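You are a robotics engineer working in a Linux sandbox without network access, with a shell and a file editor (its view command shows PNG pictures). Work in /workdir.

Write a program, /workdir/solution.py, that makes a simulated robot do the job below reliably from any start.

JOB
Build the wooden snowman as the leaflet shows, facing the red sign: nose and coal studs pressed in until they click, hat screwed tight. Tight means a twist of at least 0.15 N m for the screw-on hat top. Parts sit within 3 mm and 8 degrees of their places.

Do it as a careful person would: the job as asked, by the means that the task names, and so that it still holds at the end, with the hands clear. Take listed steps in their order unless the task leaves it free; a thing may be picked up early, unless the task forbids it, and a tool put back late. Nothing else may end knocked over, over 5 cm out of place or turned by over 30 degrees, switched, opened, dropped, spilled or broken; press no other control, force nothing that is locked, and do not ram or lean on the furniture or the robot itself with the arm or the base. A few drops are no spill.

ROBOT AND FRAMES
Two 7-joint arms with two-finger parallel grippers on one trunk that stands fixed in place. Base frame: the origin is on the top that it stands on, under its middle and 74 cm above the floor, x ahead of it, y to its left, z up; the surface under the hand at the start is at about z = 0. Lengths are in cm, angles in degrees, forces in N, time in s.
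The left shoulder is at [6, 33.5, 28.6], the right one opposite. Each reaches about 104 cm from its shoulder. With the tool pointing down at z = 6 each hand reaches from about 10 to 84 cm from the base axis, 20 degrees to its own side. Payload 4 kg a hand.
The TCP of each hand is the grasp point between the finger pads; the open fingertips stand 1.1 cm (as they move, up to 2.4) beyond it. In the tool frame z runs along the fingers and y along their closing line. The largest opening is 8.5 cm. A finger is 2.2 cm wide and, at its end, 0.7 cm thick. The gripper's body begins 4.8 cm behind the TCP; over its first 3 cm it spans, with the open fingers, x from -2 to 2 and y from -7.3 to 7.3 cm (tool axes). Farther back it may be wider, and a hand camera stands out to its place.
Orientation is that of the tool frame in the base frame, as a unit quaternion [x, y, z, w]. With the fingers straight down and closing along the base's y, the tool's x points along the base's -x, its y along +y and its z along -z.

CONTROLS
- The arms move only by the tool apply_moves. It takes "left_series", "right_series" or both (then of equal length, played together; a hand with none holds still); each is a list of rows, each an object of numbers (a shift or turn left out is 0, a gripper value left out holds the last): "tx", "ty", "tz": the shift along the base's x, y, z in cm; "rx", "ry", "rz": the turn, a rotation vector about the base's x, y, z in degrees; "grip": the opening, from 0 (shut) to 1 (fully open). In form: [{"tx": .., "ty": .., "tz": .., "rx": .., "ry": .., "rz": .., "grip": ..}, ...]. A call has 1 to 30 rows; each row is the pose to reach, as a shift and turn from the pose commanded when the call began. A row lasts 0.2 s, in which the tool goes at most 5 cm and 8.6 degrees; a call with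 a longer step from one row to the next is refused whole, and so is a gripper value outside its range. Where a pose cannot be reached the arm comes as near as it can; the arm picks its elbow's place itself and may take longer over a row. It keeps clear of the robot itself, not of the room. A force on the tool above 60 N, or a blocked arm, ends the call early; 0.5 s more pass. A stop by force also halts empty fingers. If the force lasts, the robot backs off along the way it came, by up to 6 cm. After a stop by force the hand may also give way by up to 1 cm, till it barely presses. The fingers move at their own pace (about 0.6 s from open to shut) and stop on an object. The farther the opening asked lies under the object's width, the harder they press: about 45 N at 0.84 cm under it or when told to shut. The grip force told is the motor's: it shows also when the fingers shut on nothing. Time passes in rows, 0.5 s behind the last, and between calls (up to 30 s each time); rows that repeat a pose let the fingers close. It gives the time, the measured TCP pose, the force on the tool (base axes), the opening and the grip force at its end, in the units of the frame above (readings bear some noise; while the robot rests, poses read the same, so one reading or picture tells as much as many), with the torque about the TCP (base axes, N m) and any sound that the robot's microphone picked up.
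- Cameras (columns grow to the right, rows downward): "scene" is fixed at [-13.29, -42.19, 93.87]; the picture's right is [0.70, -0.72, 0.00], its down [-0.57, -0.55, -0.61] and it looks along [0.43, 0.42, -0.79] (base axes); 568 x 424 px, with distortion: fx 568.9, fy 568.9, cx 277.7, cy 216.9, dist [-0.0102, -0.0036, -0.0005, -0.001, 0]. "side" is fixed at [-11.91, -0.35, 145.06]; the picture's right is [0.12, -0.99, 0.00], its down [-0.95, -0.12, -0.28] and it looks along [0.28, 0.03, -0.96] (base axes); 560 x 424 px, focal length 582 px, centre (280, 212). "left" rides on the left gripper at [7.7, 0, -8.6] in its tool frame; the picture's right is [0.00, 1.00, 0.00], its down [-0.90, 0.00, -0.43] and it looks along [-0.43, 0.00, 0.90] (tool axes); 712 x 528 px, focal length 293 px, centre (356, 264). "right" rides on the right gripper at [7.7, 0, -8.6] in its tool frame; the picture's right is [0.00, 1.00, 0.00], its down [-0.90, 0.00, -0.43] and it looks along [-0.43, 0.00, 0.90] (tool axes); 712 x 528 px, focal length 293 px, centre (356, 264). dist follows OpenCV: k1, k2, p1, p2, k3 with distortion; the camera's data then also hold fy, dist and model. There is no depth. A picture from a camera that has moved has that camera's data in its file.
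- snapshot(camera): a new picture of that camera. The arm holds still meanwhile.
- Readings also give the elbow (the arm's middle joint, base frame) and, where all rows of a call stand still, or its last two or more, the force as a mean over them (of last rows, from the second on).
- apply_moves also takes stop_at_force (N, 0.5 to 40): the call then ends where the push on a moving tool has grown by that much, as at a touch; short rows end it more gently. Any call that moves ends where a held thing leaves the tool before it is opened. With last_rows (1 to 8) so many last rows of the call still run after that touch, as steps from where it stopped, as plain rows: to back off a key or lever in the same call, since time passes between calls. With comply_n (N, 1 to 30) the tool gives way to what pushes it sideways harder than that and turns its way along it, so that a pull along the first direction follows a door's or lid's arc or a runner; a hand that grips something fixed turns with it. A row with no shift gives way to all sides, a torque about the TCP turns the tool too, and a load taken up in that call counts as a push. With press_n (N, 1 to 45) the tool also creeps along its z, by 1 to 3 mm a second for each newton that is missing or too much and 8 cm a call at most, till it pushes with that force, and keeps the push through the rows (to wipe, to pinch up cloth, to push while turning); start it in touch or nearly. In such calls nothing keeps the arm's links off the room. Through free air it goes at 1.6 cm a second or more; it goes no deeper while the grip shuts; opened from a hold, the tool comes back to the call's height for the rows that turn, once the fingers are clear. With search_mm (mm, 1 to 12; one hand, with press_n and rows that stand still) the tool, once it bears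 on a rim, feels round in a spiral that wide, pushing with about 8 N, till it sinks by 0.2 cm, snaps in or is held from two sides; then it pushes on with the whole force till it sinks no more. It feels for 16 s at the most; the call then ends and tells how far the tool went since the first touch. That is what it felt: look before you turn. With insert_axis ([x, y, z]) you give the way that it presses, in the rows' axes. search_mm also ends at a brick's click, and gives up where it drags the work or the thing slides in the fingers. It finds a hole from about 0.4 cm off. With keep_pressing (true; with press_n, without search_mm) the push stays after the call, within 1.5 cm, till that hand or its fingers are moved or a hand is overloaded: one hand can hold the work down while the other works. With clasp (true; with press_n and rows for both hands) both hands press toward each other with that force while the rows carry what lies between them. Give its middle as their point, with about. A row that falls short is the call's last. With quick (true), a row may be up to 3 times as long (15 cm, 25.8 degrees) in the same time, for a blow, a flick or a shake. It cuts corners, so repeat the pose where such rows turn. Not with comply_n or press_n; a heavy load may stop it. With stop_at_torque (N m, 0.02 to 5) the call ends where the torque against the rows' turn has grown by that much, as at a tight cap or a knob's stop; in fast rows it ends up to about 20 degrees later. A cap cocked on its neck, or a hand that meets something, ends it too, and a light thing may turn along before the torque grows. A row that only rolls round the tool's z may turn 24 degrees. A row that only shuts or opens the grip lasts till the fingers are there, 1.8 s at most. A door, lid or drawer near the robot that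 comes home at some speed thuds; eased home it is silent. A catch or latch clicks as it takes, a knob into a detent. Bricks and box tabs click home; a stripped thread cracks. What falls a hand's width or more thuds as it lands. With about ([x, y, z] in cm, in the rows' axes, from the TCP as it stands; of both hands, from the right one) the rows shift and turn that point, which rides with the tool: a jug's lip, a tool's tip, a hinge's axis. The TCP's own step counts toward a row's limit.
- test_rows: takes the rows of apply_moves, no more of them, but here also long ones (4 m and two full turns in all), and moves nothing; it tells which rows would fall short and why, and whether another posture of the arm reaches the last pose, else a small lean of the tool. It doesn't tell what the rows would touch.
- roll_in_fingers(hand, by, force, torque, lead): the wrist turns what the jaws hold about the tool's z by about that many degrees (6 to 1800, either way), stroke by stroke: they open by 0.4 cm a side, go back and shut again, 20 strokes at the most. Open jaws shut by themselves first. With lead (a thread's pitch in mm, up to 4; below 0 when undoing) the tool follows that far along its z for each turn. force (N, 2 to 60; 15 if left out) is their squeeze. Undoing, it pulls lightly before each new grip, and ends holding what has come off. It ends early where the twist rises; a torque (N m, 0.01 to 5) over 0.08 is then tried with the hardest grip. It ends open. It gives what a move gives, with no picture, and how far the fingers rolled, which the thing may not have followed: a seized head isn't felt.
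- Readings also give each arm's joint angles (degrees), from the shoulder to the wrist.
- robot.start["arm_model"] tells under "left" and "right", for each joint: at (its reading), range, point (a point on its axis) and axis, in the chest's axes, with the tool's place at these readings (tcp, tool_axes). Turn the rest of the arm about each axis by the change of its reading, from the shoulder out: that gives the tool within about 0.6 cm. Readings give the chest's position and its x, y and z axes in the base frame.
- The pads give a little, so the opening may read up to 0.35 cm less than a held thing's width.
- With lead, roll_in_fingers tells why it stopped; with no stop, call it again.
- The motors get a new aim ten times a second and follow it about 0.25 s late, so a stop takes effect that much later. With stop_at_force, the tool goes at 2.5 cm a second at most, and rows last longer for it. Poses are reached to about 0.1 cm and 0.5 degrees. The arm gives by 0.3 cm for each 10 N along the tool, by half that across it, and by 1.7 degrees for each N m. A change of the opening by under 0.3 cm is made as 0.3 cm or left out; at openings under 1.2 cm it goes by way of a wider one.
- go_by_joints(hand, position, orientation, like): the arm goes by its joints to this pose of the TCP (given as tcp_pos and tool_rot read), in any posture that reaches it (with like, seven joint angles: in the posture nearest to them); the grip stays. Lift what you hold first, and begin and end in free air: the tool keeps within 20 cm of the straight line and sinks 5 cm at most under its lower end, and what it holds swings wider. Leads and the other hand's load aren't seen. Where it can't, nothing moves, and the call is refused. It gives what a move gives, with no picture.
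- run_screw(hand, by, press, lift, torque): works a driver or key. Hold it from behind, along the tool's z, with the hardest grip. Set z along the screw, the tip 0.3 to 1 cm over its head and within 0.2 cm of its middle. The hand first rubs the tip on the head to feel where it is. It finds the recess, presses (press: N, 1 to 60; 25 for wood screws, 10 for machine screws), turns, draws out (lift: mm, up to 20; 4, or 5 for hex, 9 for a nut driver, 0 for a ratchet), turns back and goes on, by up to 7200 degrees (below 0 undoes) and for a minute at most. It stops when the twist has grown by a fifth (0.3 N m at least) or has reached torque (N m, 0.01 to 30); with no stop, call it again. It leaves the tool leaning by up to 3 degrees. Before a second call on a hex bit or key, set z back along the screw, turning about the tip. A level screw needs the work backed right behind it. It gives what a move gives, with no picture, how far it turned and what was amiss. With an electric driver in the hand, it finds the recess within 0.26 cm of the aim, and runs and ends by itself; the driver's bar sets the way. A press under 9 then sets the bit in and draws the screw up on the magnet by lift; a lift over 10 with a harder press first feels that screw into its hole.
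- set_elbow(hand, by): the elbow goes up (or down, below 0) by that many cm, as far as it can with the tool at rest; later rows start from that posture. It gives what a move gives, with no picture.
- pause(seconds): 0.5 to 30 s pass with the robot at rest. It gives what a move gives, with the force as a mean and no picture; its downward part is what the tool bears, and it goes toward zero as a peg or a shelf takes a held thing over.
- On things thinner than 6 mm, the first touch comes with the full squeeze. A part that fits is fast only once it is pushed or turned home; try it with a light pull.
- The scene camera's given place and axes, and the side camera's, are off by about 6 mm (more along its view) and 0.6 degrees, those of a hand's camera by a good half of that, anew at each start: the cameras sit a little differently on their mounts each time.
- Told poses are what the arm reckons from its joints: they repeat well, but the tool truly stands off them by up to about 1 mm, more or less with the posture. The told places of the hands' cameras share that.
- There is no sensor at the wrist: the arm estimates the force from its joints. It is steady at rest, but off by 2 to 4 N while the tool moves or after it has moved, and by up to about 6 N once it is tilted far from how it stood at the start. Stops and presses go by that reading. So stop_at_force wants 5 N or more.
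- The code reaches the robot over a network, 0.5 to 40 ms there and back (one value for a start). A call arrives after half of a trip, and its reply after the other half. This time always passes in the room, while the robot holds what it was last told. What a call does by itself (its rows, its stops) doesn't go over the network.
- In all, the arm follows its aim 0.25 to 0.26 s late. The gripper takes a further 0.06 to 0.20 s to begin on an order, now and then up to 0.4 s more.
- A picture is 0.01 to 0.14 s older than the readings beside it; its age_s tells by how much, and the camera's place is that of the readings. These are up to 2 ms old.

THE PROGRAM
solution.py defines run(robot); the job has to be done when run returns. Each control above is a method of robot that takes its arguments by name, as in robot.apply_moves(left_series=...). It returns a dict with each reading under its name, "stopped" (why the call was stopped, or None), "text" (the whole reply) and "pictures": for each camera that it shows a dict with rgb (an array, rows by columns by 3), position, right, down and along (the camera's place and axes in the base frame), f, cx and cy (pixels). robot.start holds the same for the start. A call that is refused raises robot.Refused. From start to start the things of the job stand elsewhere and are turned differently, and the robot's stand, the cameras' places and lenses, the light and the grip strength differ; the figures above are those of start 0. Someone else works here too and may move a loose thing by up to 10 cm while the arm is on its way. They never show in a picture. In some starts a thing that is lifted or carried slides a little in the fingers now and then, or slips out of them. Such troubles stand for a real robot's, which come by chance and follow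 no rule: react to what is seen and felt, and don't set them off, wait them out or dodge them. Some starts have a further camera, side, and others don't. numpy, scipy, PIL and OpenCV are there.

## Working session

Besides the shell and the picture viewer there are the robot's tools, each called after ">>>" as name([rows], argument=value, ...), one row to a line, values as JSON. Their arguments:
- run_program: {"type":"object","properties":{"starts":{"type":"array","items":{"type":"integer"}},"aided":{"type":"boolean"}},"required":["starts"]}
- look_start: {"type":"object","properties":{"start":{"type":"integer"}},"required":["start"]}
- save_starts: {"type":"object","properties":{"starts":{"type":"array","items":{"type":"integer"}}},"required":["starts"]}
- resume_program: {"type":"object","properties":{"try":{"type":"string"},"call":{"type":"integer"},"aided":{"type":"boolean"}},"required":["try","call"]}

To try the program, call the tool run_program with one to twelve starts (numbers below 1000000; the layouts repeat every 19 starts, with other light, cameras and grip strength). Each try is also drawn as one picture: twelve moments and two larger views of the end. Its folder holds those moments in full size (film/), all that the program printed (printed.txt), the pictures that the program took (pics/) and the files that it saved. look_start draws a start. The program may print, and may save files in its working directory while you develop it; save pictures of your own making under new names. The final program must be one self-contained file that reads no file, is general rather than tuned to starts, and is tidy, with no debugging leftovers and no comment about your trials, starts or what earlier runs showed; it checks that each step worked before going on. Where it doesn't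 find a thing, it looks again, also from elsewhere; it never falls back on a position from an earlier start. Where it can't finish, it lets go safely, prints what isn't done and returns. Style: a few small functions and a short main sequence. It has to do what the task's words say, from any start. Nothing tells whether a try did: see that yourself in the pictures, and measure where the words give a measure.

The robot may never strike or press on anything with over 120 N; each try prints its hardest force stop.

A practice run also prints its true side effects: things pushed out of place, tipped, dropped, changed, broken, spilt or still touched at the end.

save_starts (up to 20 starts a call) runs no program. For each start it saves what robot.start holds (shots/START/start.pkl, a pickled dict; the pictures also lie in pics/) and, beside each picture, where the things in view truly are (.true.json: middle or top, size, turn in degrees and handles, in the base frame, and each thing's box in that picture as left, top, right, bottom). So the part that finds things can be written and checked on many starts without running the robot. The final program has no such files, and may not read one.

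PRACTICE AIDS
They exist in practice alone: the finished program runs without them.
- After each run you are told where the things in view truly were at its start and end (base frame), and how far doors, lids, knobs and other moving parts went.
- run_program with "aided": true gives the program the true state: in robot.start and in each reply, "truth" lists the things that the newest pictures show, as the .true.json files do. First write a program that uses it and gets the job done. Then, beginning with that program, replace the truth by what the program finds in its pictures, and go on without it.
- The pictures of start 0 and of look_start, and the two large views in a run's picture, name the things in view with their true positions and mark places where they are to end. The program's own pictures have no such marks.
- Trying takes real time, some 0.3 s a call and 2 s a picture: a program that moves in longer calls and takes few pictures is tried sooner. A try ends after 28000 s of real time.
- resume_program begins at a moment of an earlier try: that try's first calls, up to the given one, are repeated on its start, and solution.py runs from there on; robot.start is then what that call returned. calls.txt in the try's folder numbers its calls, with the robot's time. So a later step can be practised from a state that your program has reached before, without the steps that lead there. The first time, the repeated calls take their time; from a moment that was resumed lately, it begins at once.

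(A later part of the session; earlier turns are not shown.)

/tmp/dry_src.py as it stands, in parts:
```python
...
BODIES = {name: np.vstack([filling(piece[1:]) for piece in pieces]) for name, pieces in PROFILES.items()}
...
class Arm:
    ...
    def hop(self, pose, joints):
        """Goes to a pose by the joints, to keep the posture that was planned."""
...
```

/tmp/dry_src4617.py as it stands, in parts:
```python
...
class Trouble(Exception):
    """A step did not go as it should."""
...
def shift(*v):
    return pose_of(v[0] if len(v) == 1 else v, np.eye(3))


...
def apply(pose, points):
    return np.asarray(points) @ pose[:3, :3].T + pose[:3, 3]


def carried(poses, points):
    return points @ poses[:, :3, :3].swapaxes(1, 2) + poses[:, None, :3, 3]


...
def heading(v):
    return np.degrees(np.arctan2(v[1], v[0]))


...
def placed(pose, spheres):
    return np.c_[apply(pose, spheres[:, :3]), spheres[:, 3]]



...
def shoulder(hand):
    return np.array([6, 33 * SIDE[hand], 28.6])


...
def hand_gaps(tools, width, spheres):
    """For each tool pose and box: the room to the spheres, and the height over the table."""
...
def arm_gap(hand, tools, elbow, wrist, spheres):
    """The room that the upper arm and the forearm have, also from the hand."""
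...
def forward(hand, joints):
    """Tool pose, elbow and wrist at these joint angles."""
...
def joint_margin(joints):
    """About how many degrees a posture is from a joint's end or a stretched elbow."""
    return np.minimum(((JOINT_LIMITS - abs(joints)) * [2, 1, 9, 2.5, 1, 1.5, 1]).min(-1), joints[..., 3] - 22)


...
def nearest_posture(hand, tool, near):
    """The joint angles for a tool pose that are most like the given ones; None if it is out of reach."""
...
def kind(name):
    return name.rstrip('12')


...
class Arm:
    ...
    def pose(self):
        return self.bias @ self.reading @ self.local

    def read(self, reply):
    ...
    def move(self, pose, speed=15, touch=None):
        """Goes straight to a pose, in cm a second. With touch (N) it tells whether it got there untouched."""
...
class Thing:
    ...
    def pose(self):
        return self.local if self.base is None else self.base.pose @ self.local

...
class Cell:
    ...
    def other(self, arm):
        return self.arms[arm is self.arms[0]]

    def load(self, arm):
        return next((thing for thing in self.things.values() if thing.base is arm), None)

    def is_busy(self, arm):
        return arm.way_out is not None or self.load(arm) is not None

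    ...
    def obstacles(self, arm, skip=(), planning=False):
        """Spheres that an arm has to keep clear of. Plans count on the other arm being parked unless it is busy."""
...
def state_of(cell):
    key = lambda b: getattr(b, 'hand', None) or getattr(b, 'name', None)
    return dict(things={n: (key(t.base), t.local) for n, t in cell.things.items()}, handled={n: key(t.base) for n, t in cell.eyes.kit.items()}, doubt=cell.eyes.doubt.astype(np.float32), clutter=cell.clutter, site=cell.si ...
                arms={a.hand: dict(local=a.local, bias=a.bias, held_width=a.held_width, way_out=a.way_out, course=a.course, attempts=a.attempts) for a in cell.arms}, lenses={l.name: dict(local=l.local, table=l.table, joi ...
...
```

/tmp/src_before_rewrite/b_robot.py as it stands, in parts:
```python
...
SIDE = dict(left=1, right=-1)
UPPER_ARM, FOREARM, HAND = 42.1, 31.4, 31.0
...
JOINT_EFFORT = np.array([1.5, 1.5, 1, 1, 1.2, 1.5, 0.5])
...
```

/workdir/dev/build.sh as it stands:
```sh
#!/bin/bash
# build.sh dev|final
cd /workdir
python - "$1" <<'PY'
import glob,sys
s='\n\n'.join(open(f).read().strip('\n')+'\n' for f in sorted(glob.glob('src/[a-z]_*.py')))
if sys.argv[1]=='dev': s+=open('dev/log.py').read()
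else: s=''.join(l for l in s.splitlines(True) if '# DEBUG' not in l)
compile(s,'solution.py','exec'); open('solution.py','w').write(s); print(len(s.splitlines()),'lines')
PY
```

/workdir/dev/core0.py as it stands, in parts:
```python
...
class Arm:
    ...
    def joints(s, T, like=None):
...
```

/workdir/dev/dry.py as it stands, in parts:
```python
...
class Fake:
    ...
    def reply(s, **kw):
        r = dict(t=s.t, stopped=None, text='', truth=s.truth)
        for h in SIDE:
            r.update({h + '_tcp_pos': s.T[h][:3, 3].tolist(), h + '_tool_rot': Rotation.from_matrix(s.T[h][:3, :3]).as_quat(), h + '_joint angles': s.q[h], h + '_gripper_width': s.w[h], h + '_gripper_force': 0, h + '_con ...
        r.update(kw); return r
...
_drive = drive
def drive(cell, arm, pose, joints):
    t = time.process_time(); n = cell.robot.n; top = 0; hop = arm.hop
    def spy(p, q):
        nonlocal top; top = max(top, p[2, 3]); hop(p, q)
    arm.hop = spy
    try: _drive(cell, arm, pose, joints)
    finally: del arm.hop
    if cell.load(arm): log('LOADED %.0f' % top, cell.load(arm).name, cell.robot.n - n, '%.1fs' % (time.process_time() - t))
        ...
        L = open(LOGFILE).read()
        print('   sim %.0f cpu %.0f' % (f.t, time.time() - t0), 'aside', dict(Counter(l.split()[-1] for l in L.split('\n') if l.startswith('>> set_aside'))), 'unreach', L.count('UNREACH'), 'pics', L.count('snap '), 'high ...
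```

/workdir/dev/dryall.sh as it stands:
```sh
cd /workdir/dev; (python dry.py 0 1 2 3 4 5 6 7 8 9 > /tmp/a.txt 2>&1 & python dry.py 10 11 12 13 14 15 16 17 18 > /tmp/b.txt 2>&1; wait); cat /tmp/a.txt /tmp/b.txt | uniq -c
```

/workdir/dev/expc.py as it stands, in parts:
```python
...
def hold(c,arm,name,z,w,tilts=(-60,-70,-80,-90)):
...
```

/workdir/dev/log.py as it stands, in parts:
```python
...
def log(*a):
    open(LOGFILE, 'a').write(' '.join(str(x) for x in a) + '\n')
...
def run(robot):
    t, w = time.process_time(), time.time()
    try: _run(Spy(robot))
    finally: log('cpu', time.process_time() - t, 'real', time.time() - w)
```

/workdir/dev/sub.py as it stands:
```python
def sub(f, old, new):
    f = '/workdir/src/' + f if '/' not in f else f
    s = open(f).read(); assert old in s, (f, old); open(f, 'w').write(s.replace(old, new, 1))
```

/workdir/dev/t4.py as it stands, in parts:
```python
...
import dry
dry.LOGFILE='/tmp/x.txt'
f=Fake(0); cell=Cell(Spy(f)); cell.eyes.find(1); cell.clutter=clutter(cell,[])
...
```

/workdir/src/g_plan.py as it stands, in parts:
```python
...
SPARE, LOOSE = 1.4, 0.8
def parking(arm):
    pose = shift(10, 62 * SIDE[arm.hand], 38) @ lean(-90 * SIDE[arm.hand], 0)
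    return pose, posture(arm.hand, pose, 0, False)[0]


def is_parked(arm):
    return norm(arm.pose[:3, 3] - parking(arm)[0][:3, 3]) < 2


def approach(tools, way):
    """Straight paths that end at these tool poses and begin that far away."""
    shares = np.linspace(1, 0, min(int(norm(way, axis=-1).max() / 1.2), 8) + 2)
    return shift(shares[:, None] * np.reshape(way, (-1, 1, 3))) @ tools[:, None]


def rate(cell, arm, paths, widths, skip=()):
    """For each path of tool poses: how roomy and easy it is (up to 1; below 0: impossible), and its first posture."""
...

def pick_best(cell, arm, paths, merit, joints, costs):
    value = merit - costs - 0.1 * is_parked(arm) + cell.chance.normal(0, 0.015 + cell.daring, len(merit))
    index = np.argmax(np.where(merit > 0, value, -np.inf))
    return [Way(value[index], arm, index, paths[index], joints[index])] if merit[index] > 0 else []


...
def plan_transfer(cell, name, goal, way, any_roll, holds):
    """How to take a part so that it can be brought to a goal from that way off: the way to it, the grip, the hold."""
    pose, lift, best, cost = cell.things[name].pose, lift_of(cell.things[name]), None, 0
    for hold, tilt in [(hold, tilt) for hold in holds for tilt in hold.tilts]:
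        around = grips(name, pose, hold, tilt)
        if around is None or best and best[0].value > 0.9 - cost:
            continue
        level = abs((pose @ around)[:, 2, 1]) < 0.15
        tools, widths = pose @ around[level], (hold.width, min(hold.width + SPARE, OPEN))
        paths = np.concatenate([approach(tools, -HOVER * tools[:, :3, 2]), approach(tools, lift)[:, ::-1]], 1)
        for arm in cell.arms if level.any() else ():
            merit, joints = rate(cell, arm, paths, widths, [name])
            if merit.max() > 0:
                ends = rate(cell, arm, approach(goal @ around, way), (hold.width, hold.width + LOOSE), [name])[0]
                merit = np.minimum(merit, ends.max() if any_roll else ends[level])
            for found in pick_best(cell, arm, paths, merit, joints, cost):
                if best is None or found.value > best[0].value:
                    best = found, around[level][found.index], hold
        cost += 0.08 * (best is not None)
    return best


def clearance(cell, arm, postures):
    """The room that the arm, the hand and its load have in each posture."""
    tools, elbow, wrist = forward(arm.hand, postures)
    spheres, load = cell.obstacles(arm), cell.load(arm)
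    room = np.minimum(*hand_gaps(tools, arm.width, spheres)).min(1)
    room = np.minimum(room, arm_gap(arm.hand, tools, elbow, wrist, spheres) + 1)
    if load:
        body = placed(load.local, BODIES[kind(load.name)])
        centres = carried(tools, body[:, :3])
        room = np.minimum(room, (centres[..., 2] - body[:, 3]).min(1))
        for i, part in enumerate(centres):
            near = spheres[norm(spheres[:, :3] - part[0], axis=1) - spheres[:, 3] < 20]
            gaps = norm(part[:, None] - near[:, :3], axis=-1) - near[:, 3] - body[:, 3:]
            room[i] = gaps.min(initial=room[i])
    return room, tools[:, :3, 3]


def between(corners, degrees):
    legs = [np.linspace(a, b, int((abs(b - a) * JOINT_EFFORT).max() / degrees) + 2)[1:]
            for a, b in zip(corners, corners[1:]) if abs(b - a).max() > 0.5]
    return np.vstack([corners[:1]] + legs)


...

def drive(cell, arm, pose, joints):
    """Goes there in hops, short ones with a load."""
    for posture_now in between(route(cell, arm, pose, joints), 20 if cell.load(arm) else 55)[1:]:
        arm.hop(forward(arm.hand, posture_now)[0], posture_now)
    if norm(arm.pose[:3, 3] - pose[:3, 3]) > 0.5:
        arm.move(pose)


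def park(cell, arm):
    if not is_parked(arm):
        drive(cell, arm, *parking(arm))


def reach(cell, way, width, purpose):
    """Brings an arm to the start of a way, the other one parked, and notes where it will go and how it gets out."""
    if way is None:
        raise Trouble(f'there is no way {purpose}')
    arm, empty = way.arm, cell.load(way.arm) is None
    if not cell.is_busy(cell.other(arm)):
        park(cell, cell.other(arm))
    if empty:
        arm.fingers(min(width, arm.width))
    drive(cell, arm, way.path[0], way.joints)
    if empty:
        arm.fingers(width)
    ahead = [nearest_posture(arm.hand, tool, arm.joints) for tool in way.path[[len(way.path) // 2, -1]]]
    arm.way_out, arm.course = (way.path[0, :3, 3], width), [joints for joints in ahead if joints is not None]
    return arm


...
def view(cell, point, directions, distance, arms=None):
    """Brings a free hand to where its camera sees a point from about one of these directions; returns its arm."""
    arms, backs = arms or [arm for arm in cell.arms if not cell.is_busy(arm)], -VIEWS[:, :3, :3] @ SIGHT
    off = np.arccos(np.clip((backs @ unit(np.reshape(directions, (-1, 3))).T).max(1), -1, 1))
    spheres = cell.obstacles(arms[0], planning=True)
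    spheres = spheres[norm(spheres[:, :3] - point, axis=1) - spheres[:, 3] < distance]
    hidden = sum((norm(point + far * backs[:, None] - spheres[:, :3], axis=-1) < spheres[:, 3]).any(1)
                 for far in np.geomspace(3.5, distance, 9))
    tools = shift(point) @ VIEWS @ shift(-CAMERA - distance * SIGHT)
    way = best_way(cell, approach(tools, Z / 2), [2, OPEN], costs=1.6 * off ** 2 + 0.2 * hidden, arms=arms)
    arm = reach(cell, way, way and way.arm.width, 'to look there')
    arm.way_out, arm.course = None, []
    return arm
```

```bash
cd /workdir/dev; export OMP_NUM_THREADS=1; cat > t5.py <<'EOF'
import dry
from dry import *
_route=dry.route; N=[0]
def spy(cell,arm,pose,joints):
    try: return _route(cell,arm,pose,joints)
    except Trouble:
        N[0]+=1
        st=nearest_posture(arm.hand,arm.pose,arm.joints); P=between([st,joints],2.5); room,places=clearance(cell,arm,P)
        print(arm.hand,getattr(cell.load(arm),'name',None),'from',arm.pose[:3,3],st.round(),'to',pose[:3,3],joints.round(),'busy',cell.is_busy(cell.other(arm)),cell.other(arm).pose[:3,3])
        print('   room',room[np.linspace(0,len(P)-1,14).astype(int)],'margin',joint_margin(P).min())
        pickle.dump(dict(state=state_of(cell),reply=cell.robot.robot.reply(),hand=arm.hand,pose=pose,joints=joints),open(f'/tmp/route_{lay}_{N[0]}.pkl','wb'))
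        if N[0]>=2: raise SystemExit
        raise
dry.route=spy; dry.LOGFILE='/tmp/x.txt'
for lay in map(int,sys.argv[1:]):
    N[0]=0; print('==',lay)
    try: dry.MOST_STEPS=60; dry.MOST_SETBACKS=4; dry.run(Fake(lay))
    except SystemExit: pass
EOF
(python t5.py 2 3 4 5 7 > /tmp/a.txt 2>&1 & python t5.py 12 13 16 17 18 > /tmp/b.txt 2>&1; wait); cat /tmp/a.txt /tmp/b.txt | grep -v 'no free'
```

```text
== 2
right None from [ 10. -62.  38.] [-82.  -3.  -0.  96.  -0.  87.  -8.] to [18.36 10.58  8.84] [  92.   64.  -17.   76.   51.   97. -157.] busy True [31.43  2.47 13.26]
   room [ 3.    3.    3.    3.    3.    3.    3.    3.    3.   -1.   -7.38 -7.83 -5.06  2.25] margin 17.566329214307643
right None from [ 10. -62.  38.] [-82.  -3.  -0.  96.  -0.  87.  -8.] to [18.36 10.58  8.84] [  92.   64.  -17.   76.   51.   97. -157.] busy True [31.36  2.49 13.26]
   room [ 3.    3.    3.    3.    3.    3.    3.    3.    3.    0.06 -6.46 -8.77 -4.95  2.25] margin 17.566329214307643
== 3
left None from [25.02 12.17  9.94] [ 79.  68.  16.  84.  13. 100. 111.] to [10. 62. 38.] [-82.  -3.  -0.  96.  -0.  87.  -8.] busy False [29.24 11.31 25.86]
   room [  2.39  -1.24  -4.66 -10.85  -4.58   2.67   3.     3.     3.     3.     3.     3.     3.     3.  ] margin 26.028064187614312
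left None from [25.02 12.17  9.94] [ 79.  68.  16.  84.  13. 100. 111.] to [10. 62. 38.] [-82.  -3.  -0.  96.  -0.  87.  -8.] busy False [29.24 11.31 25.86]
   room [  2.39  -1.24  -4.66 -10.85  -4.58   2.67   3.     3.     3.     3.     3.     3.     3.     3.  ] margin 26.028064187614312
== 4
right None from [ 10. -62.  38.] [-82.  -3.  -0.  96.  -0.  87.  -8.] to [14.85 11.93  8.84] [  90.   65.  -33.   85. -114. -102.   17.] busy True [29.36  7.49 13.26]
   room [  3.     3.     3.     3.    -4.99 -12.66 -16.84 -16.42 -11.56  -3.84  -7.14  -8.17  -3.38   1.81] margin 23.02590362959706
right None from [ 10. -62.  38.] [-82.  -3.  -0.  96.  -0.  87.  -8.] to [14.85 11.93  8.84] [  90.   65.  -33.   85. -114. -102.   17.] busy True [29.3   7.51 13.26]
   room [  3.     3.     3.     3.    -4.99 -12.66 -16.84 -16.42 -11.56  -3.84  -6.34  -8.8   -4.11   1.81] margin 23.02590362959706
== 5
left None from [33.   -2.19  7.33] [  78.   69.   32.   59.   -4.   98. -143.] to [10. 62. 38.] [-82.  -3.  -0.  96.  -0.  87.  -8.] busy False [33.    8.   23.79]
   room [ 3.    1.73 -4.18 -8.43 -3.34 -3.49 -0.95  3.    3.    3.    3.    3.    3.    3.  ] margin 28.732048067656102
left None from [33.   -2.19  7.33] [  78.   69.   32.   59.   -4.   98. -143.] to [10. 62. 38.] [-82.  -3.  -0.  96.  -0.  87.  -8.] busy False [33.    8.   23.79]
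   room [ 3.    1.73 -4.18 -8.43 -3.34 -3.49 -0.95  3.    3.    3.    3.    3.    3.    3.  ] margin 28.732048067656102
== 7
right None from [ 10. -62.  38.] [-82.  -3.  -0.  96.  -0.  87.  -8.] to [16.85 12.93  8.84] [  88.   65.  -33.   84. -112. -101.   19.] busy True [31.43  8.47 13.26]
   room [  3.     3.     3.     3.    -2.43 -11.43 -15.73 -15.68 -11.43  -3.07  -8.79  -6.53  -2.11   3.  ] margin 23.594128188151522
right None from [ 10. -62.  38.] [-82.  -3.  -0.  96.  -0.  87.  -8.] to [16.85 12.93  8.84] [  88.   65.  -33.   84. -112. -101.   19.] busy True [31.43  8.47 13.26]
   room [  3.     3.     3.     3.    -2.43 -11.43 -15.73 -15.68 -11.43  -3.07  -8.79  -6.53  -2.11   3.  ] margin 23.594128188151522
== 12
left None from [35.7  -2.47  7.33] [  75.   71.   32.   54.   -3.  100. -141.] to [10. 62. 38.] [-82.  -3.  -0.  96.  -0.  87.  -8.] busy False [33.    7.   23.79]
   room [ 3.    0.42 -6.56 -7.34  0.28  0.68  3.    3.    3.    3.    3.    3.    3.    3.  ] margin 25.84197979723377
left None from [35.7  -2.47  7.33] [  75.   71.   32.   54.   -3.  100. -141.] to [10. 62. 38.] [-82.  -3.  -0.  96.  -0.  87.  -8.] busy False [33.    7.   23.79]
   room [ 3.    0.42 -6.56 -7.34  0.28  0.68  3.    3.    3.    3.    3.    3.    3.    3.  ] margin 25.84197979723377
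== 13
right None from [ 10. -62.  38.] [-82.  -3.  -0.  96.  -0.  87.  -8.] to [16.85 15.93  8.84] [  88.   67.  -33.   77. -110. -103.   24.] busy True [31.36 11.49 13.26]
   room [  3.     3.     3.     3.    -2.99 -11.25 -16.14 -16.45 -12.33  -5.14  -8.03  -6.78  -4.55   3.  ] margin 21.350678367322637
right None from [ 10. -62.  38.] [-82.  -3.  -0.  96.  -0.  87.  -8.] to [16.85 15.93  8.84] [  88.   67.  -33.   77. -110. -103.   24.] busy True [31.43 11.47 13.26]
   room [  3.     3.     3.     3.    -2.99 -11.25 -16.14 -16.45 -12.33  -5.14  -9.21  -5.72  -4.56   3.  ] margin 21.350678367322637
== 16
left None from [10. 62. 38.] [-82.  -3.  -0.  96.  -0.  87.  -8.] to [19.22  2.05 17.32] [  96.   66.  -16.   96. -129. -113.    5.] busy True [33.   10.   23.71]
   room [  3.     3.     3.     3.    -5.72 -12.98 -16.51 -15.96 -11.49  -9.36  -6.64  -3.     3.     2.19] margin 5.406143984081126
left None from [10. 62. 38.] [-82.  -3.  -0.  96.  -0.  87.  -8.] to [19.22  2.05 17.32] [  96.   66.  -16.   96. -129. -113.    5.] busy True [33.02  9.96 23.94]
   room [  3.     3.     3.     3.    -5.72 -12.98 -16.51 -15.96 -11.49  -9.83 -10.41  -7.38  -0.94   2.19] margin 5.406143984081126
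== 17
left None from [10. 62. 38.] [-82.  -3.  -0.  96.  -0.  87.  -8.] to [21.56 15.36 16.52] [ 97.  23.   0. 134.  40.  61.  21.] busy True [29.42 20.61  7.85]
   room [ 3.    3.    3.    3.    3.    3.   -0.89 -4.31 -6.   -6.   -7.33 -8.79 -4.09  0.73] margin 27.851437073004846
left None from [10. 62. 38.] [-82.  -3.  -0.  96.  -0.  87.  -8.] to [21.56 15.36 16.52] [ 97.  23.   0. 134.  40.  61.  21.] busy True [29.42 20.61  7.85]
   room [ 3.    3.    3.    3.    3.    3.   -0.89 -4.31 -6.   -6.   -7.33 -8.79 -4.09  0.73] margin 27.851437073004846
== 18
left None from [25.63 11.5   5.65] [ 67.  56.   0.  95.  18.  80. 101.] to [10. 62. 38.] [-82.  -3.  -0.  96.  -0.  87.  -8.] busy False [35.02  9.6  19.65]
   room [ 0.77 -0.58 -5.92 -8.04 -1.69  3.    3.    3.    3.    3.    3.    3.    3.    3.  ] margin 43.830061322025884
left None from [25.63 11.5   5.65] [ 67.  56.   0.  95.  18.  80. 101.] to [10. 62. 38.] [-82.  -3.  -0.  96.  -0.  87.  -8.] busy False [35.02  9.6  19.65]
   room [ 0.77 -0.58 -5.92 -8.04 -1.69  3.    3.    3.    3.    3.    3.    3.    3.    3.  ] margin 43.830061322025884
```

```bash
cd /workdir/dev; export OMP_NUM_THREADS=1; python - <<'EOF'
from sub import sub
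sub('g_plan.py','''def pick_best(cell, arm, paths, merit, joints, costs):
    value = merit - costs - 0.1 * is_parked(arm) + cell.chance.normal(0, 0.015 + cell.daring, len(merit))
''','''def crossing(cell, arm, tools):
    """The cost of reaching across the table, and past the other arm while that is at work."""
    wrists, other = tools[:, :3] @ [0, 0, -HAND, 1], cell.other(arm)
    cost = 0.005 * np.maximum(-SIDE[arm.hand] * heading((wrists - shoulder(arm.hand)).T) - 45, 0)
    past = SIDE[arm.hand] * (apply(other.pose, -HAND * Z)[1] - wrists[:, 1]) + 25
    return cost + 0.025 * np.maximum(past, 0) * cell.is_busy(other)


def pick_best(cell, arm, paths, merit, joints, costs):
    value = merit - costs - crossing(cell, arm, paths[:, -1]) - 0.07 * is_parked(arm)
    value = value + cell.chance.normal(0, 0.015 + cell.daring, len(merit))
''')
sub('g_plan.py','''                ends = rate(cell, arm, approach(goal @ around, way), (hold.width, hold.width + LOOSE), [name])[0]
''','''                ends = rate(cell, arm, approach(goal @ around, way), (hold.width, hold.width + LOOSE), [name])[0]
                ends = np.where(ends > 0, np.maximum(ends - crossing(cell, arm, goal @ around), 0.01), -1)
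''')
s=open('/workdir/src/g_plan.py').read()
a,b=s.index('def clearance('),s.index('def drive(')
s=s[:a]+'''def clearance(cell, arm, spheres, postures):
    """The room that the arm, the hand and its load have in each posture, and where TCP and wrist are."""
    tools, elbow, wrist = forward(arm.hand, postures)
    room, load = np.minimum(*hand_gaps(tools, arm.width, spheres)).min(1), cell.load(arm)
    room = np.minimum(room, arm_gap(arm.hand, tools, elbow, wrist, spheres) + 1)
    if load:
        body = placed(load.local, BODIES[kind(load.name)])
        centres = carried(tools, body[:, :3])
        room = np.minimum(room, (centres[..., 2] - body[:, 3]).min(1))
        for i, part in enumerate(centres):
            near = spheres[norm(spheres[:, :3] - part[0], axis=1) - spheres[:, 3] < 20]
            gaps = norm(part[:, None] - near[:, :3], axis=-1) - near[:, 3] - body[:, 3:]
            room[i] = gaps.min(initial=room[i])
    return room, np.c_[tools[:, :3, 3], wrist / 3]


def between(corners, degrees):
    legs = [np.linspace(a, b, int((abs(b - a) * JOINT_EFFORT).max() / degrees) + 2)[1:]
            for a, b in zip(corners, corners[1:]) if abs(b - a).max() > 0.5]
    return np.vstack([corners[:1]] + legs)


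def displaced(hand, joints, way, back=0):
    """The posture with the tool shifted and drawn back, as far as the arm gets."""
    for share in (1, 0.7, 0.4):
        pose = shift(share * way) @ forward(hand, joints)[0] @ shift(0, 0, -share * back)
        found = nearest_posture(hand, pose, joints) if norm(way) + back else None
        if found is not None and joint_margin(found) > 0:
            return found
    return joints


def arches(cell, arm, ends):
    """Ever higher ways between two postures; with a load, side steps are tried before more height."""
    places = forward(arm.hand, ends)[0][:, :3, 3]
    for height, attempt in product(range(3, 39, 5), range(8 if cell.load(arm) else 2)):
        tops = [displaced(arm.hand, end, max(height - place[2], 0) * Z, cell.chance.uniform(0, 6) * (attempt > 0))
                for end, place in zip(ends, places)]
        middle = np.mean(tops, axis=0)
        aside = forward(arm.hand, np.array(tops))[0][:, :3, 3].mean(0) + cell.chance.normal(0, [11, 11, 2])
        middle = displaced(arm.hand, middle, (aside - forward(arm.hand, middle)[0][:3, 3]) * (attempt > 0))
        yield [ends[0], tops[0], middle, tops[1], ends[1]]


def grown_way(cell, arm, ends, is_free):
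    """A way between two postures, by growing a tree of free moves from either end till they meet."""
    trees = [[ends[0]]], [[ends[1]]]
    for attempt in range(400):
        order = trees[::1 if attempt % 2 else -1]
        target = order[0][cell.chance.integers(len(order[0]))][-1] + cell.chance.normal(0, 6, 7)
        target = displaced(arm.hand, target, cell.chance.normal(0, 10, 3) + 4 * Z, cell.chance.uniform(0, 8))
        tips = []
        for tree in order:
            branch = min(tree, key=lambda branch: abs(branch[-1] - target) @ JOINT_EFFORT)
            line = between([branch[-1], target], 2.5)
            reached = np.cumprod(is_free(line)).sum()
            tips.append(branch + [line[max(reached - 1, 0)]])
            tree += tips[-1:] * int(reached > 2)
            met, target = reached == len(line), tips[-1][-1]
        if met:
            first, last = tips[::1 if attempt % 2 else -1]
            return first + last[-2::-1]
    raise Trouble(f'there is no free way for the {arm.hand} arm')


def route(cell, arm, joints):
    """Postures that lead to these joint angles clear of everything; near both ends the room may be less."""
    start, spheres = nearest_posture(arm.hand, arm.pose, arm.joints), cell.obstacles(arm)
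    ends = np.array([arm.joints if start is None else start, joints])
    rooms, places = clearance(cell, arm, spheres, ends)

    def is_free(postures, wanted=1.2):
        room, where = clearance(cell, arm, spheres, postures)
        needed = np.minimum((rooms + 0.1 * norm(where[:, None] - places, axis=-1)).min(1) - 0.2, wanted)
        return (room > needed) & (joint_margin(postures) > min(joint_margin(ends[0]), -4) - 1)

    for corners in arches(cell, arm, ends):
        if is_free(between(corners, 2.5), 1.8).all():
            return corners
    log('   tree search')  # DEBUG
    corners, short = grown_way(cell, arm, ends, is_free), []
    while corners:
        farthest = next((i for i in range(len(corners) - 1, 1, -1) if is_free(between(corners[:i + 1:i], 2.5)).all()), 1)
        short, corners = short + corners[:1], corners[farthest:]
    return short


'''+s[b:]
s=s.replace("between(route(cell, arm, pose, joints), 20","between(route(cell, arm, joints), 20")
s=s.replace('''def park(cell, arm):
    if not is_parked(arm):
        drive(cell, arm, *parking(arm))
''','''def park(cell, arm):
    """Takes an arm out of the way; if the other one bars its way, that one goes first."""
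    if is_parked(arm):
        return
    try:
        route(cell, arm, parking(arm)[1])
    except Trouble:
        drive(cell, cell.other(arm), *parking(cell.other(arm)))
    drive(cell, arm, *parking(arm))
''')
s=s.replace("costs=1.6 * off ** 2 + 0.2 * hidden","costs=1.1 * off ** 2 + 0.2 * hidden")
open('/workdir/src/g_plan.py','w').write(s)
sub('g_plan.py','''def drive(cell, arm, pose, joints):
    """Goes there in hops, short ones with a load."""
    for posture_now in between(route(cell, arm, joints), 20 if cell.load(arm) else 55)[1:]:
        arm.hop(forward(arm.hand, posture_now)[0], posture_now)
    if norm(arm.pose[:3, 3] - pose[:3, 3]) > 0.5:
        arm.move(pose)
''','''def drive(cell, arm, corners):
    """Follows a route in hops, short ones with a load."""
    for joints in between(corners, 20 if cell.load(arm) else 55)[1:]:
        arm.hop(forward(arm.hand, joints)[0], joints)
''')
sub('g_plan.py','''    try:
        route(cell, arm, parking(arm)[1])
    except Trouble:
        drive(cell, cell.other(arm), *parking(cell.other(arm)))
    drive(cell, arm, *parking(arm))
''','''    try:
        corners = route(cell, arm, parking(arm)[1])
    except Trouble:
        drive(cell, cell.other(arm), route(cell, cell.other(arm), parking(cell.other(arm))[1]))
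        corners = route(cell, arm, parking(arm)[1])
    drive(cell, arm, corners)
''')
sub('g_plan.py','''    drive(cell, arm, way.path[0], way.joints)
''','''    drive(cell, arm, route(cell, arm, way.joints))
    if norm(arm.pose[:3, 3] - way.path[0, :3, 3]) > 0.5:
        arm.move(way.path[0])
''')
sub('/workdir/dev/dry.py',"def drive(cell, arm, pose, joints):","def drive(cell, arm, corners):")
sub('/workdir/dev/dry.py',"_drive(cell, arm, pose, joints)","_drive(cell, arm, corners)")
sub('/workdir/dev/dry.py',"'unreach', L.count('UNREACH'),","'unreach', L.count('UNREACH'), 'trees', L.count('tree search'),")
EOF
timeout 579 bash dryall.sh
```

```text
      1 == layout 0
      1 the snowman is built
      1    sim 1137 cpu 53 aside {'big': 1, 'hat': 1, 'nose': 3, 'stand': 1} unreach 0 trees 6 pics 135 high ['nose37']
      1 == layout 1
      4 nose: the nose cannot be gripped
      1 not done: nose, broom, tree, twig1, twig2
      1    sim 704 cpu 28 aside {'stand': 1, 'nose': 4} unreach 0 trees 1 pics 80 high ['hat29']
      1 == layout 2
      1 the snowman is built
      1    sim 927 cpu 47 aside {'stand': 1, 'nose': 1} unreach 0 trees 4 pics 127 high ['head29', 'brim29', 'nose42', 'tree42']
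      1 == layout 3
      1 the snowman is built
      1    sim 997 cpu 55 aside {'head': 1, 'stand': 1} unreach 0 trees 4 pics 127 high ['nose38']
      1 == layout 4
      1 stud2: there is no free way for the left arm
      1 the snowman is built
      1    sim 1009 cpu 61 aside {'stud1': 1, 'stand': 1} unreach 0 trees 5 pics 127 high ['head30', 'nose33']
      1 == layout 5
      1 hat: there is no free way for the left arm
      1 the snowman is built
      1    sim 1129 cpu 64 aside {'tree': 1, 'stand': 1, 'stud1': 1} unreach 0 trees 3 pics 137 high ['stud237']
      1 == layout 6
      1 the snowman is built
      1    sim 1100 cpu 42 aside {'tree': 1, 'stud1': 1, 'stud2': 1, 'stand': 1} unreach 0 trees 0 pics 131 high ['hat30', 'broom29']
      1 == layout 7
      1 the snowman is built
      1    sim 1065 cpu 42 aside {'scarf': 1, 'tree': 1, 'stand': 1} unreach 0 trees 4 pics 129 high ['tree30']
      1 == layout 8
      1 the snowman is built
      1    sim 1123 cpu 54 aside {'head': 1, 'stand': 1, 'stud1': 1, 'stud2': 1} unreach 0 trees 2 pics 131 high ['stud265', 'broom41']
      1 == layout 9
      1 the snowman is built
      1    sim 939 cpu 35 aside {'stand': 1} unreach 0 trees 2 pics 125 high ['head29', 'brim30']
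      1 == layout 10
      1 the snowman is built
      1    sim 967 cpu 48 aside {'stand': 1} unreach 0 trees 4 pics 125 high ['nose32']
      1 == layout 11
      1 the snowman is built
      1    sim 988 cpu 52 aside {'brim': 1, 'stand': 1} unreach 0 trees 7 pics 127 high ['nose31']
      1 == layout 12
      1 the snowman is built
      1    sim 952 cpu 45 aside {'big': 1, 'stand': 1} unreach 0 trees 3 pics 127 high ['head29', 'hat29', 'nose31']
      1 == layout 13
      1 the snowman is built
      1    sim 969 cpu 43 aside {'big': 1, 'stand': 1} unreach 0 trees 3 pics 127 high ['head29']
      1 == layout 14
      4 stud1: the stud cannot be gripped
      1 not done: stud1, stud2, nose, broom, tree, twig1, twig2
      1    sim 641 cpu 26 aside {'big': 1, 'head': 1, 'stand': 1, 'stud1': 4} unreach 0 trees 0 pics 64 high []
      1 == layout 15
      1 the snowman is built
      1    sim 939 cpu 43 aside {'stand': 1} unreach 0 trees 3 pics 125 high []
      1 == layout 16
      4 stud1: the stud cannot be gripped
      1 not done: stud1, stud2, nose, broom, tree, twig1, twig2
      1    sim 581 cpu 20 aside {'stand': 1, 'stud1': 4} unreach 0 trees 0 pics 60 high ['hat30']
      1 == layout 17
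      1 the snowman is built
      1    sim 1021 cpu 41 aside {'tree': 1, 'stand': 1} unreach 0 trees 2 pics 127 high ['stand30']
      1 == layout 18
      4 stud2: the stud cannot be gripped
      1 not done: stud2, nose, broom, tree, twig1, twig2
      1    sim 592 cpu 24 aside {'stand': 1, 'stud2': 4} unreach 0 trees 2 pics 70 high ['scarf29']
```

```bash
cd /workdir; dev/build.sh dev
```

```text
1836 lines
```

>>> run_program(starts=[9,13], aided=true)

```text
start 9: the program crashed; ended at 12 s after 5 calls; force stops 0; side effects: none; picture: runs/018_start9/film.png
truly, at the start (base frame, cm): snowman stand middle [33.0, 7.2, 9.3], turned -174.0 degrees; big snowball middle [18.5, 11.8, 2.7], turned -85.0 degrees; middle snowball middle [20.2, 25.7, 2.3], turned -126.0 degrees; snowman head middle [36.9, 24.7, 1.9], turned -54.0 degrees; knitted scarf ring middle [44.5, 33.6, 0.5], turned -110.0 degrees; top hat brim middle [16.6, 4.2, 0.6], turned -78.0 degrees; twig arm middle [44.7, -9.8, 3.5], turned 0.0 degrees; twig arm middle [44.8, -14.8, 3.5], turned 0.0 degrees; little fir tree middle [30.4, -19.2, 3.6], turned -26.0 degrees; toy broom middle [44.8, -25.8, 4.8], turned -90.0 degrees; screw-on hat top middle [16.0, -10.0, 1.2], turned 15.0 degrees; carrot nose middle [28.1, -5.5, 0.6], turned 95.0 degrees; coal stud middle [33.9, -32.3, 0.7], turned -142.0 degrees; coal stud middle [43.9, -4.3, 0.7], turned -58.0 degrees; snowman leaflet middle [61.1, 4.2, 13.3], turned -91.0 degrees; peg board middle [42.0, -17.8, 0.9], turned -90.0 degrees
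truly, at the end (base frame, cm): snowman stand middle [33.0, 7.2, 9.3], turned -174.0 degrees; big snowball middle [18.5, 11.8, 2.7], turned -85.0 degrees; middle snowball middle [20.2, 25.7, 2.3], turned -126.0 degrees; snowman head middle [36.9, 24.7, 1.9], turned -54.0 degrees; knitted scarf ring middle [44.5, 33.6, 0.5], turned -110.0 degrees; top hat brim middle [16.6, 4.2, 0.6], turned -78.0 degrees; twig arm middle [44.7, -9.8, 3.5], turned 0.0 degrees; twig arm middle [44.8, -14.8, 3.5], turned 0.0 degrees; little fir tree middle [30.4, -19.2, 3.6], turned -26.0 degrees; toy broom middle [44.8, -25.8, 4.8], turned -90.0 degrees; screw-on hat top middle [16.0, -10.0, 1.2], turned 15.0 degrees; carrot nose middle [28.1, -5.5, 0.6], turned 95.0 degrees; coal stud middle [33.9, -32.3, 0.7], turned -142.0 degrees; coal stud middle [43.9, -4.3, 0.7], turned -58.0 degrees; snowman leaflet middle [61.1, 4.2, 13.3], turned -91.0 degrees; wood paint pot middle [63.5, 43.6, 3.1], turned -65.0 degrees
Traceback (most recent call last):
  File "solution.py", line 1835, in run
    try: _run(Spy(robot))
         ~~~~^^^^^^^^^^^^
  File "solution.py", line 1731, in run
    build(cell)
    ~~~~~^^^^^^
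  File "solution.py", line 1710, in build
    action(cell, name)
    ~~~~~~^^^^^^^^^^^^
  File "solution.py", line 1778, in g
    try: return f(cell, *a, **k)
                ~^^^^^^^^^^^^^^^
  File "solution.py", line 1349, in search
    survey(cell)
    ~~~~~~^^^^^^
  File "solution.py", line 1778, in g
    try: return f(cell, *a, **k)
                ~^^^^^^^^^^^^^^^
  File "solution.py", line 1336, in survey
    cell.eyes.look(view(cell, point, Z - 0.25 * X, 42, [arm]))
    ~~~~~~~~~~~~~~^^^^^^^^^^^^^^^^^^^^^^^^^^^^^^^^^^^^^^^^^^^^
  File "solution.py", line 1819, in spied_look
    try: _look(s, arm, *expected)
         ~~~~~^^^^^^^^^^^^^^^^^^^
  File "solution.py", line 1032, in look
    picture = Picture(self.cell, arm, self.lenses[arm])
  File "solution.py", line 607, in __init__
    each.read(reply)
    ~~~~~~~~~^^^^^^^
  File "solution.py", line 369, in read
    self.reading = pose_of(get('tcp_pos'), Rotation.from_quat(get('tool_rot')).as_matrix())
                           ~~~^^^^^^^^^^^
  File "solution.py", line 367, in get
    return np.array(reply[f'{self.hand}_{reading}'])
                    ~~~~~^^^^^^^^^^^^^^^^^^^^^^^^^^
KeyError: 'left_tcp_pos'

start 13: the program crashed; ended at 13 s after 7 calls; force stops 0; side effects: none; picture: runs/018_start13/film.png
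truly, at the start (base frame, cm): snowman stand middle [23.3, 14.0, 9.3], turned -89.0 degrees; big snowball middle [37.6, 17.7, 2.7], turned -91.0 degrees; middle snowball middle [20.7, 35.3, 2.3], turned -114.0 degrees; snowman head middle [39.2, 26.5, 1.9], turned -80.0 degrees; knitted scarf ring middle [11.7, 43.7, 0.5], turned 91.0 degrees; top hat brim middle [24.9, -2.3, 0.6], turned 18.0 degrees; twig arm middle [41.0, 1.1, 3.5], turned -4.0 degrees; twig arm middle [40.7, -3.9, 3.5], turned -4.0 degrees; little fir tree middle [22.3, -13.5, 3.6], turned 8.0 degrees; toy broom middle [39.9, -14.9, 4.8], turned -94.0 degrees; screw-on hat top middle [41.2, 7.9, 1.2], turned -15.0 degrees; carrot nose middle [28.4, -10.2, 0.6], turned 50.0 degrees; coal stud middle [45.2, 17.6, 0.7], turned 154.0 degrees; coal stud middle [18.5, -3.5, 0.7], turned 28.0 degrees; peg board middle [37.7, -6.7, 0.9], turned -94.0 degrees; snowman leaflet middle [59.1, 13.2, 13.3], turned -87.0 degrees
truly, at the end (base frame, cm): snowman stand middle [23.3, 14.0, 9.3], turned -89.0 degrees; big snowball middle [37.6, 17.7, 2.7], turned -91.0 degrees; middle snowball middle [20.7, 35.3, 2.3], turned -114.0 degrees; snowman head middle [39.2, 26.5, 1.9], turned -80.0 degrees; knitted scarf ring middle [11.7, 43.7, 0.5], turned 91.0 degrees; top hat brim middle [24.9, -2.3, 0.6], turned 18.0 degrees; twig arm middle [41.0, 1.1, 3.5], turned -4.0 degrees; twig arm middle [40.7, -3.9, 3.5], turned -4.0 degrees; little fir tree middle [22.3, -13.5, 3.6], turned 8.0 degrees; toy broom middle [39.9, -14.9, 4.8], turned -94.0 degrees; screw-on hat top middle [41.2, 7.9, 1.2], turned -15.0 degrees; carrot nose middle [28.4, -10.2, 0.6], turned 50.0 degrees; coal stud middle [45.2, 17.6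, 0.7], turned 154.0 degrees; coal stud middle [18.5, -3.5, 0.7], turned 28.0 degrees; snowman leaflet middle [59.1, 13.2, 13.3], turned -87.0 degrees
Traceback (most recent call last):
  File "solution.py", line 1835, in run
    try: _run(Spy(robot))
         ~~~~^^^^^^^^^^^^
  File "solution.py", line 1731, in run
    build(cell)
    ~~~~~^^^^^^
  File "solution.py", line 1710, in build
    action(cell, name)
    ~~~~~~^^^^^^^^^^^^
  File "solution.py", line 1778, in g
    try: return f(cell, *a, **k)
                ~^^^^^^^^^^^^^^^
  File "solution.py", line 1349, in search
    survey(cell)
    ~~~~~~^^^^^^
  File "solution.py", line 1778, in g
    try: return f(cell, *a, **k)
                ~^^^^^^^^^^^^^^^
  File "solution.py", line 1336, in survey
    cell.eyes.look(view(cell, point, Z - 0.25 * X, 42, [arm]))
    ~~~~~~~~~~~~~~^^^^^^^^^^^^^^^^^^^^^^^^^^^^^^^^^^^^^^^^^^^^
  File "solution.py", line 1819, in spied_look
    try: _look(s, arm, *expected)
         ~~~~~^^^^^^^^^^^^^^^^^^^
  File "solution.py", line 1032, in look
    picture = Picture(self.cell, arm, self.lenses[arm])
  File "solution.py", line 607, in __init__
    each.read(reply)
    ~~~~~~~~~^^^^^^^
  File "solution.py", line 369, in read
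    self.reading = pose_of(get('tcp_pos'), Rotation.from_quat(get('tool_rot')).as_matrix())
                           ~~~^^^^^^^^^^^
  File "solution.py", line 367, in get
    return np.array(reply[f'{self.hand}_{reading}'])
                    ~~~~~^^^^^^^^^^^^^^^^^^^^^^^^^^
KeyError: 'left_tcp_pos'
```

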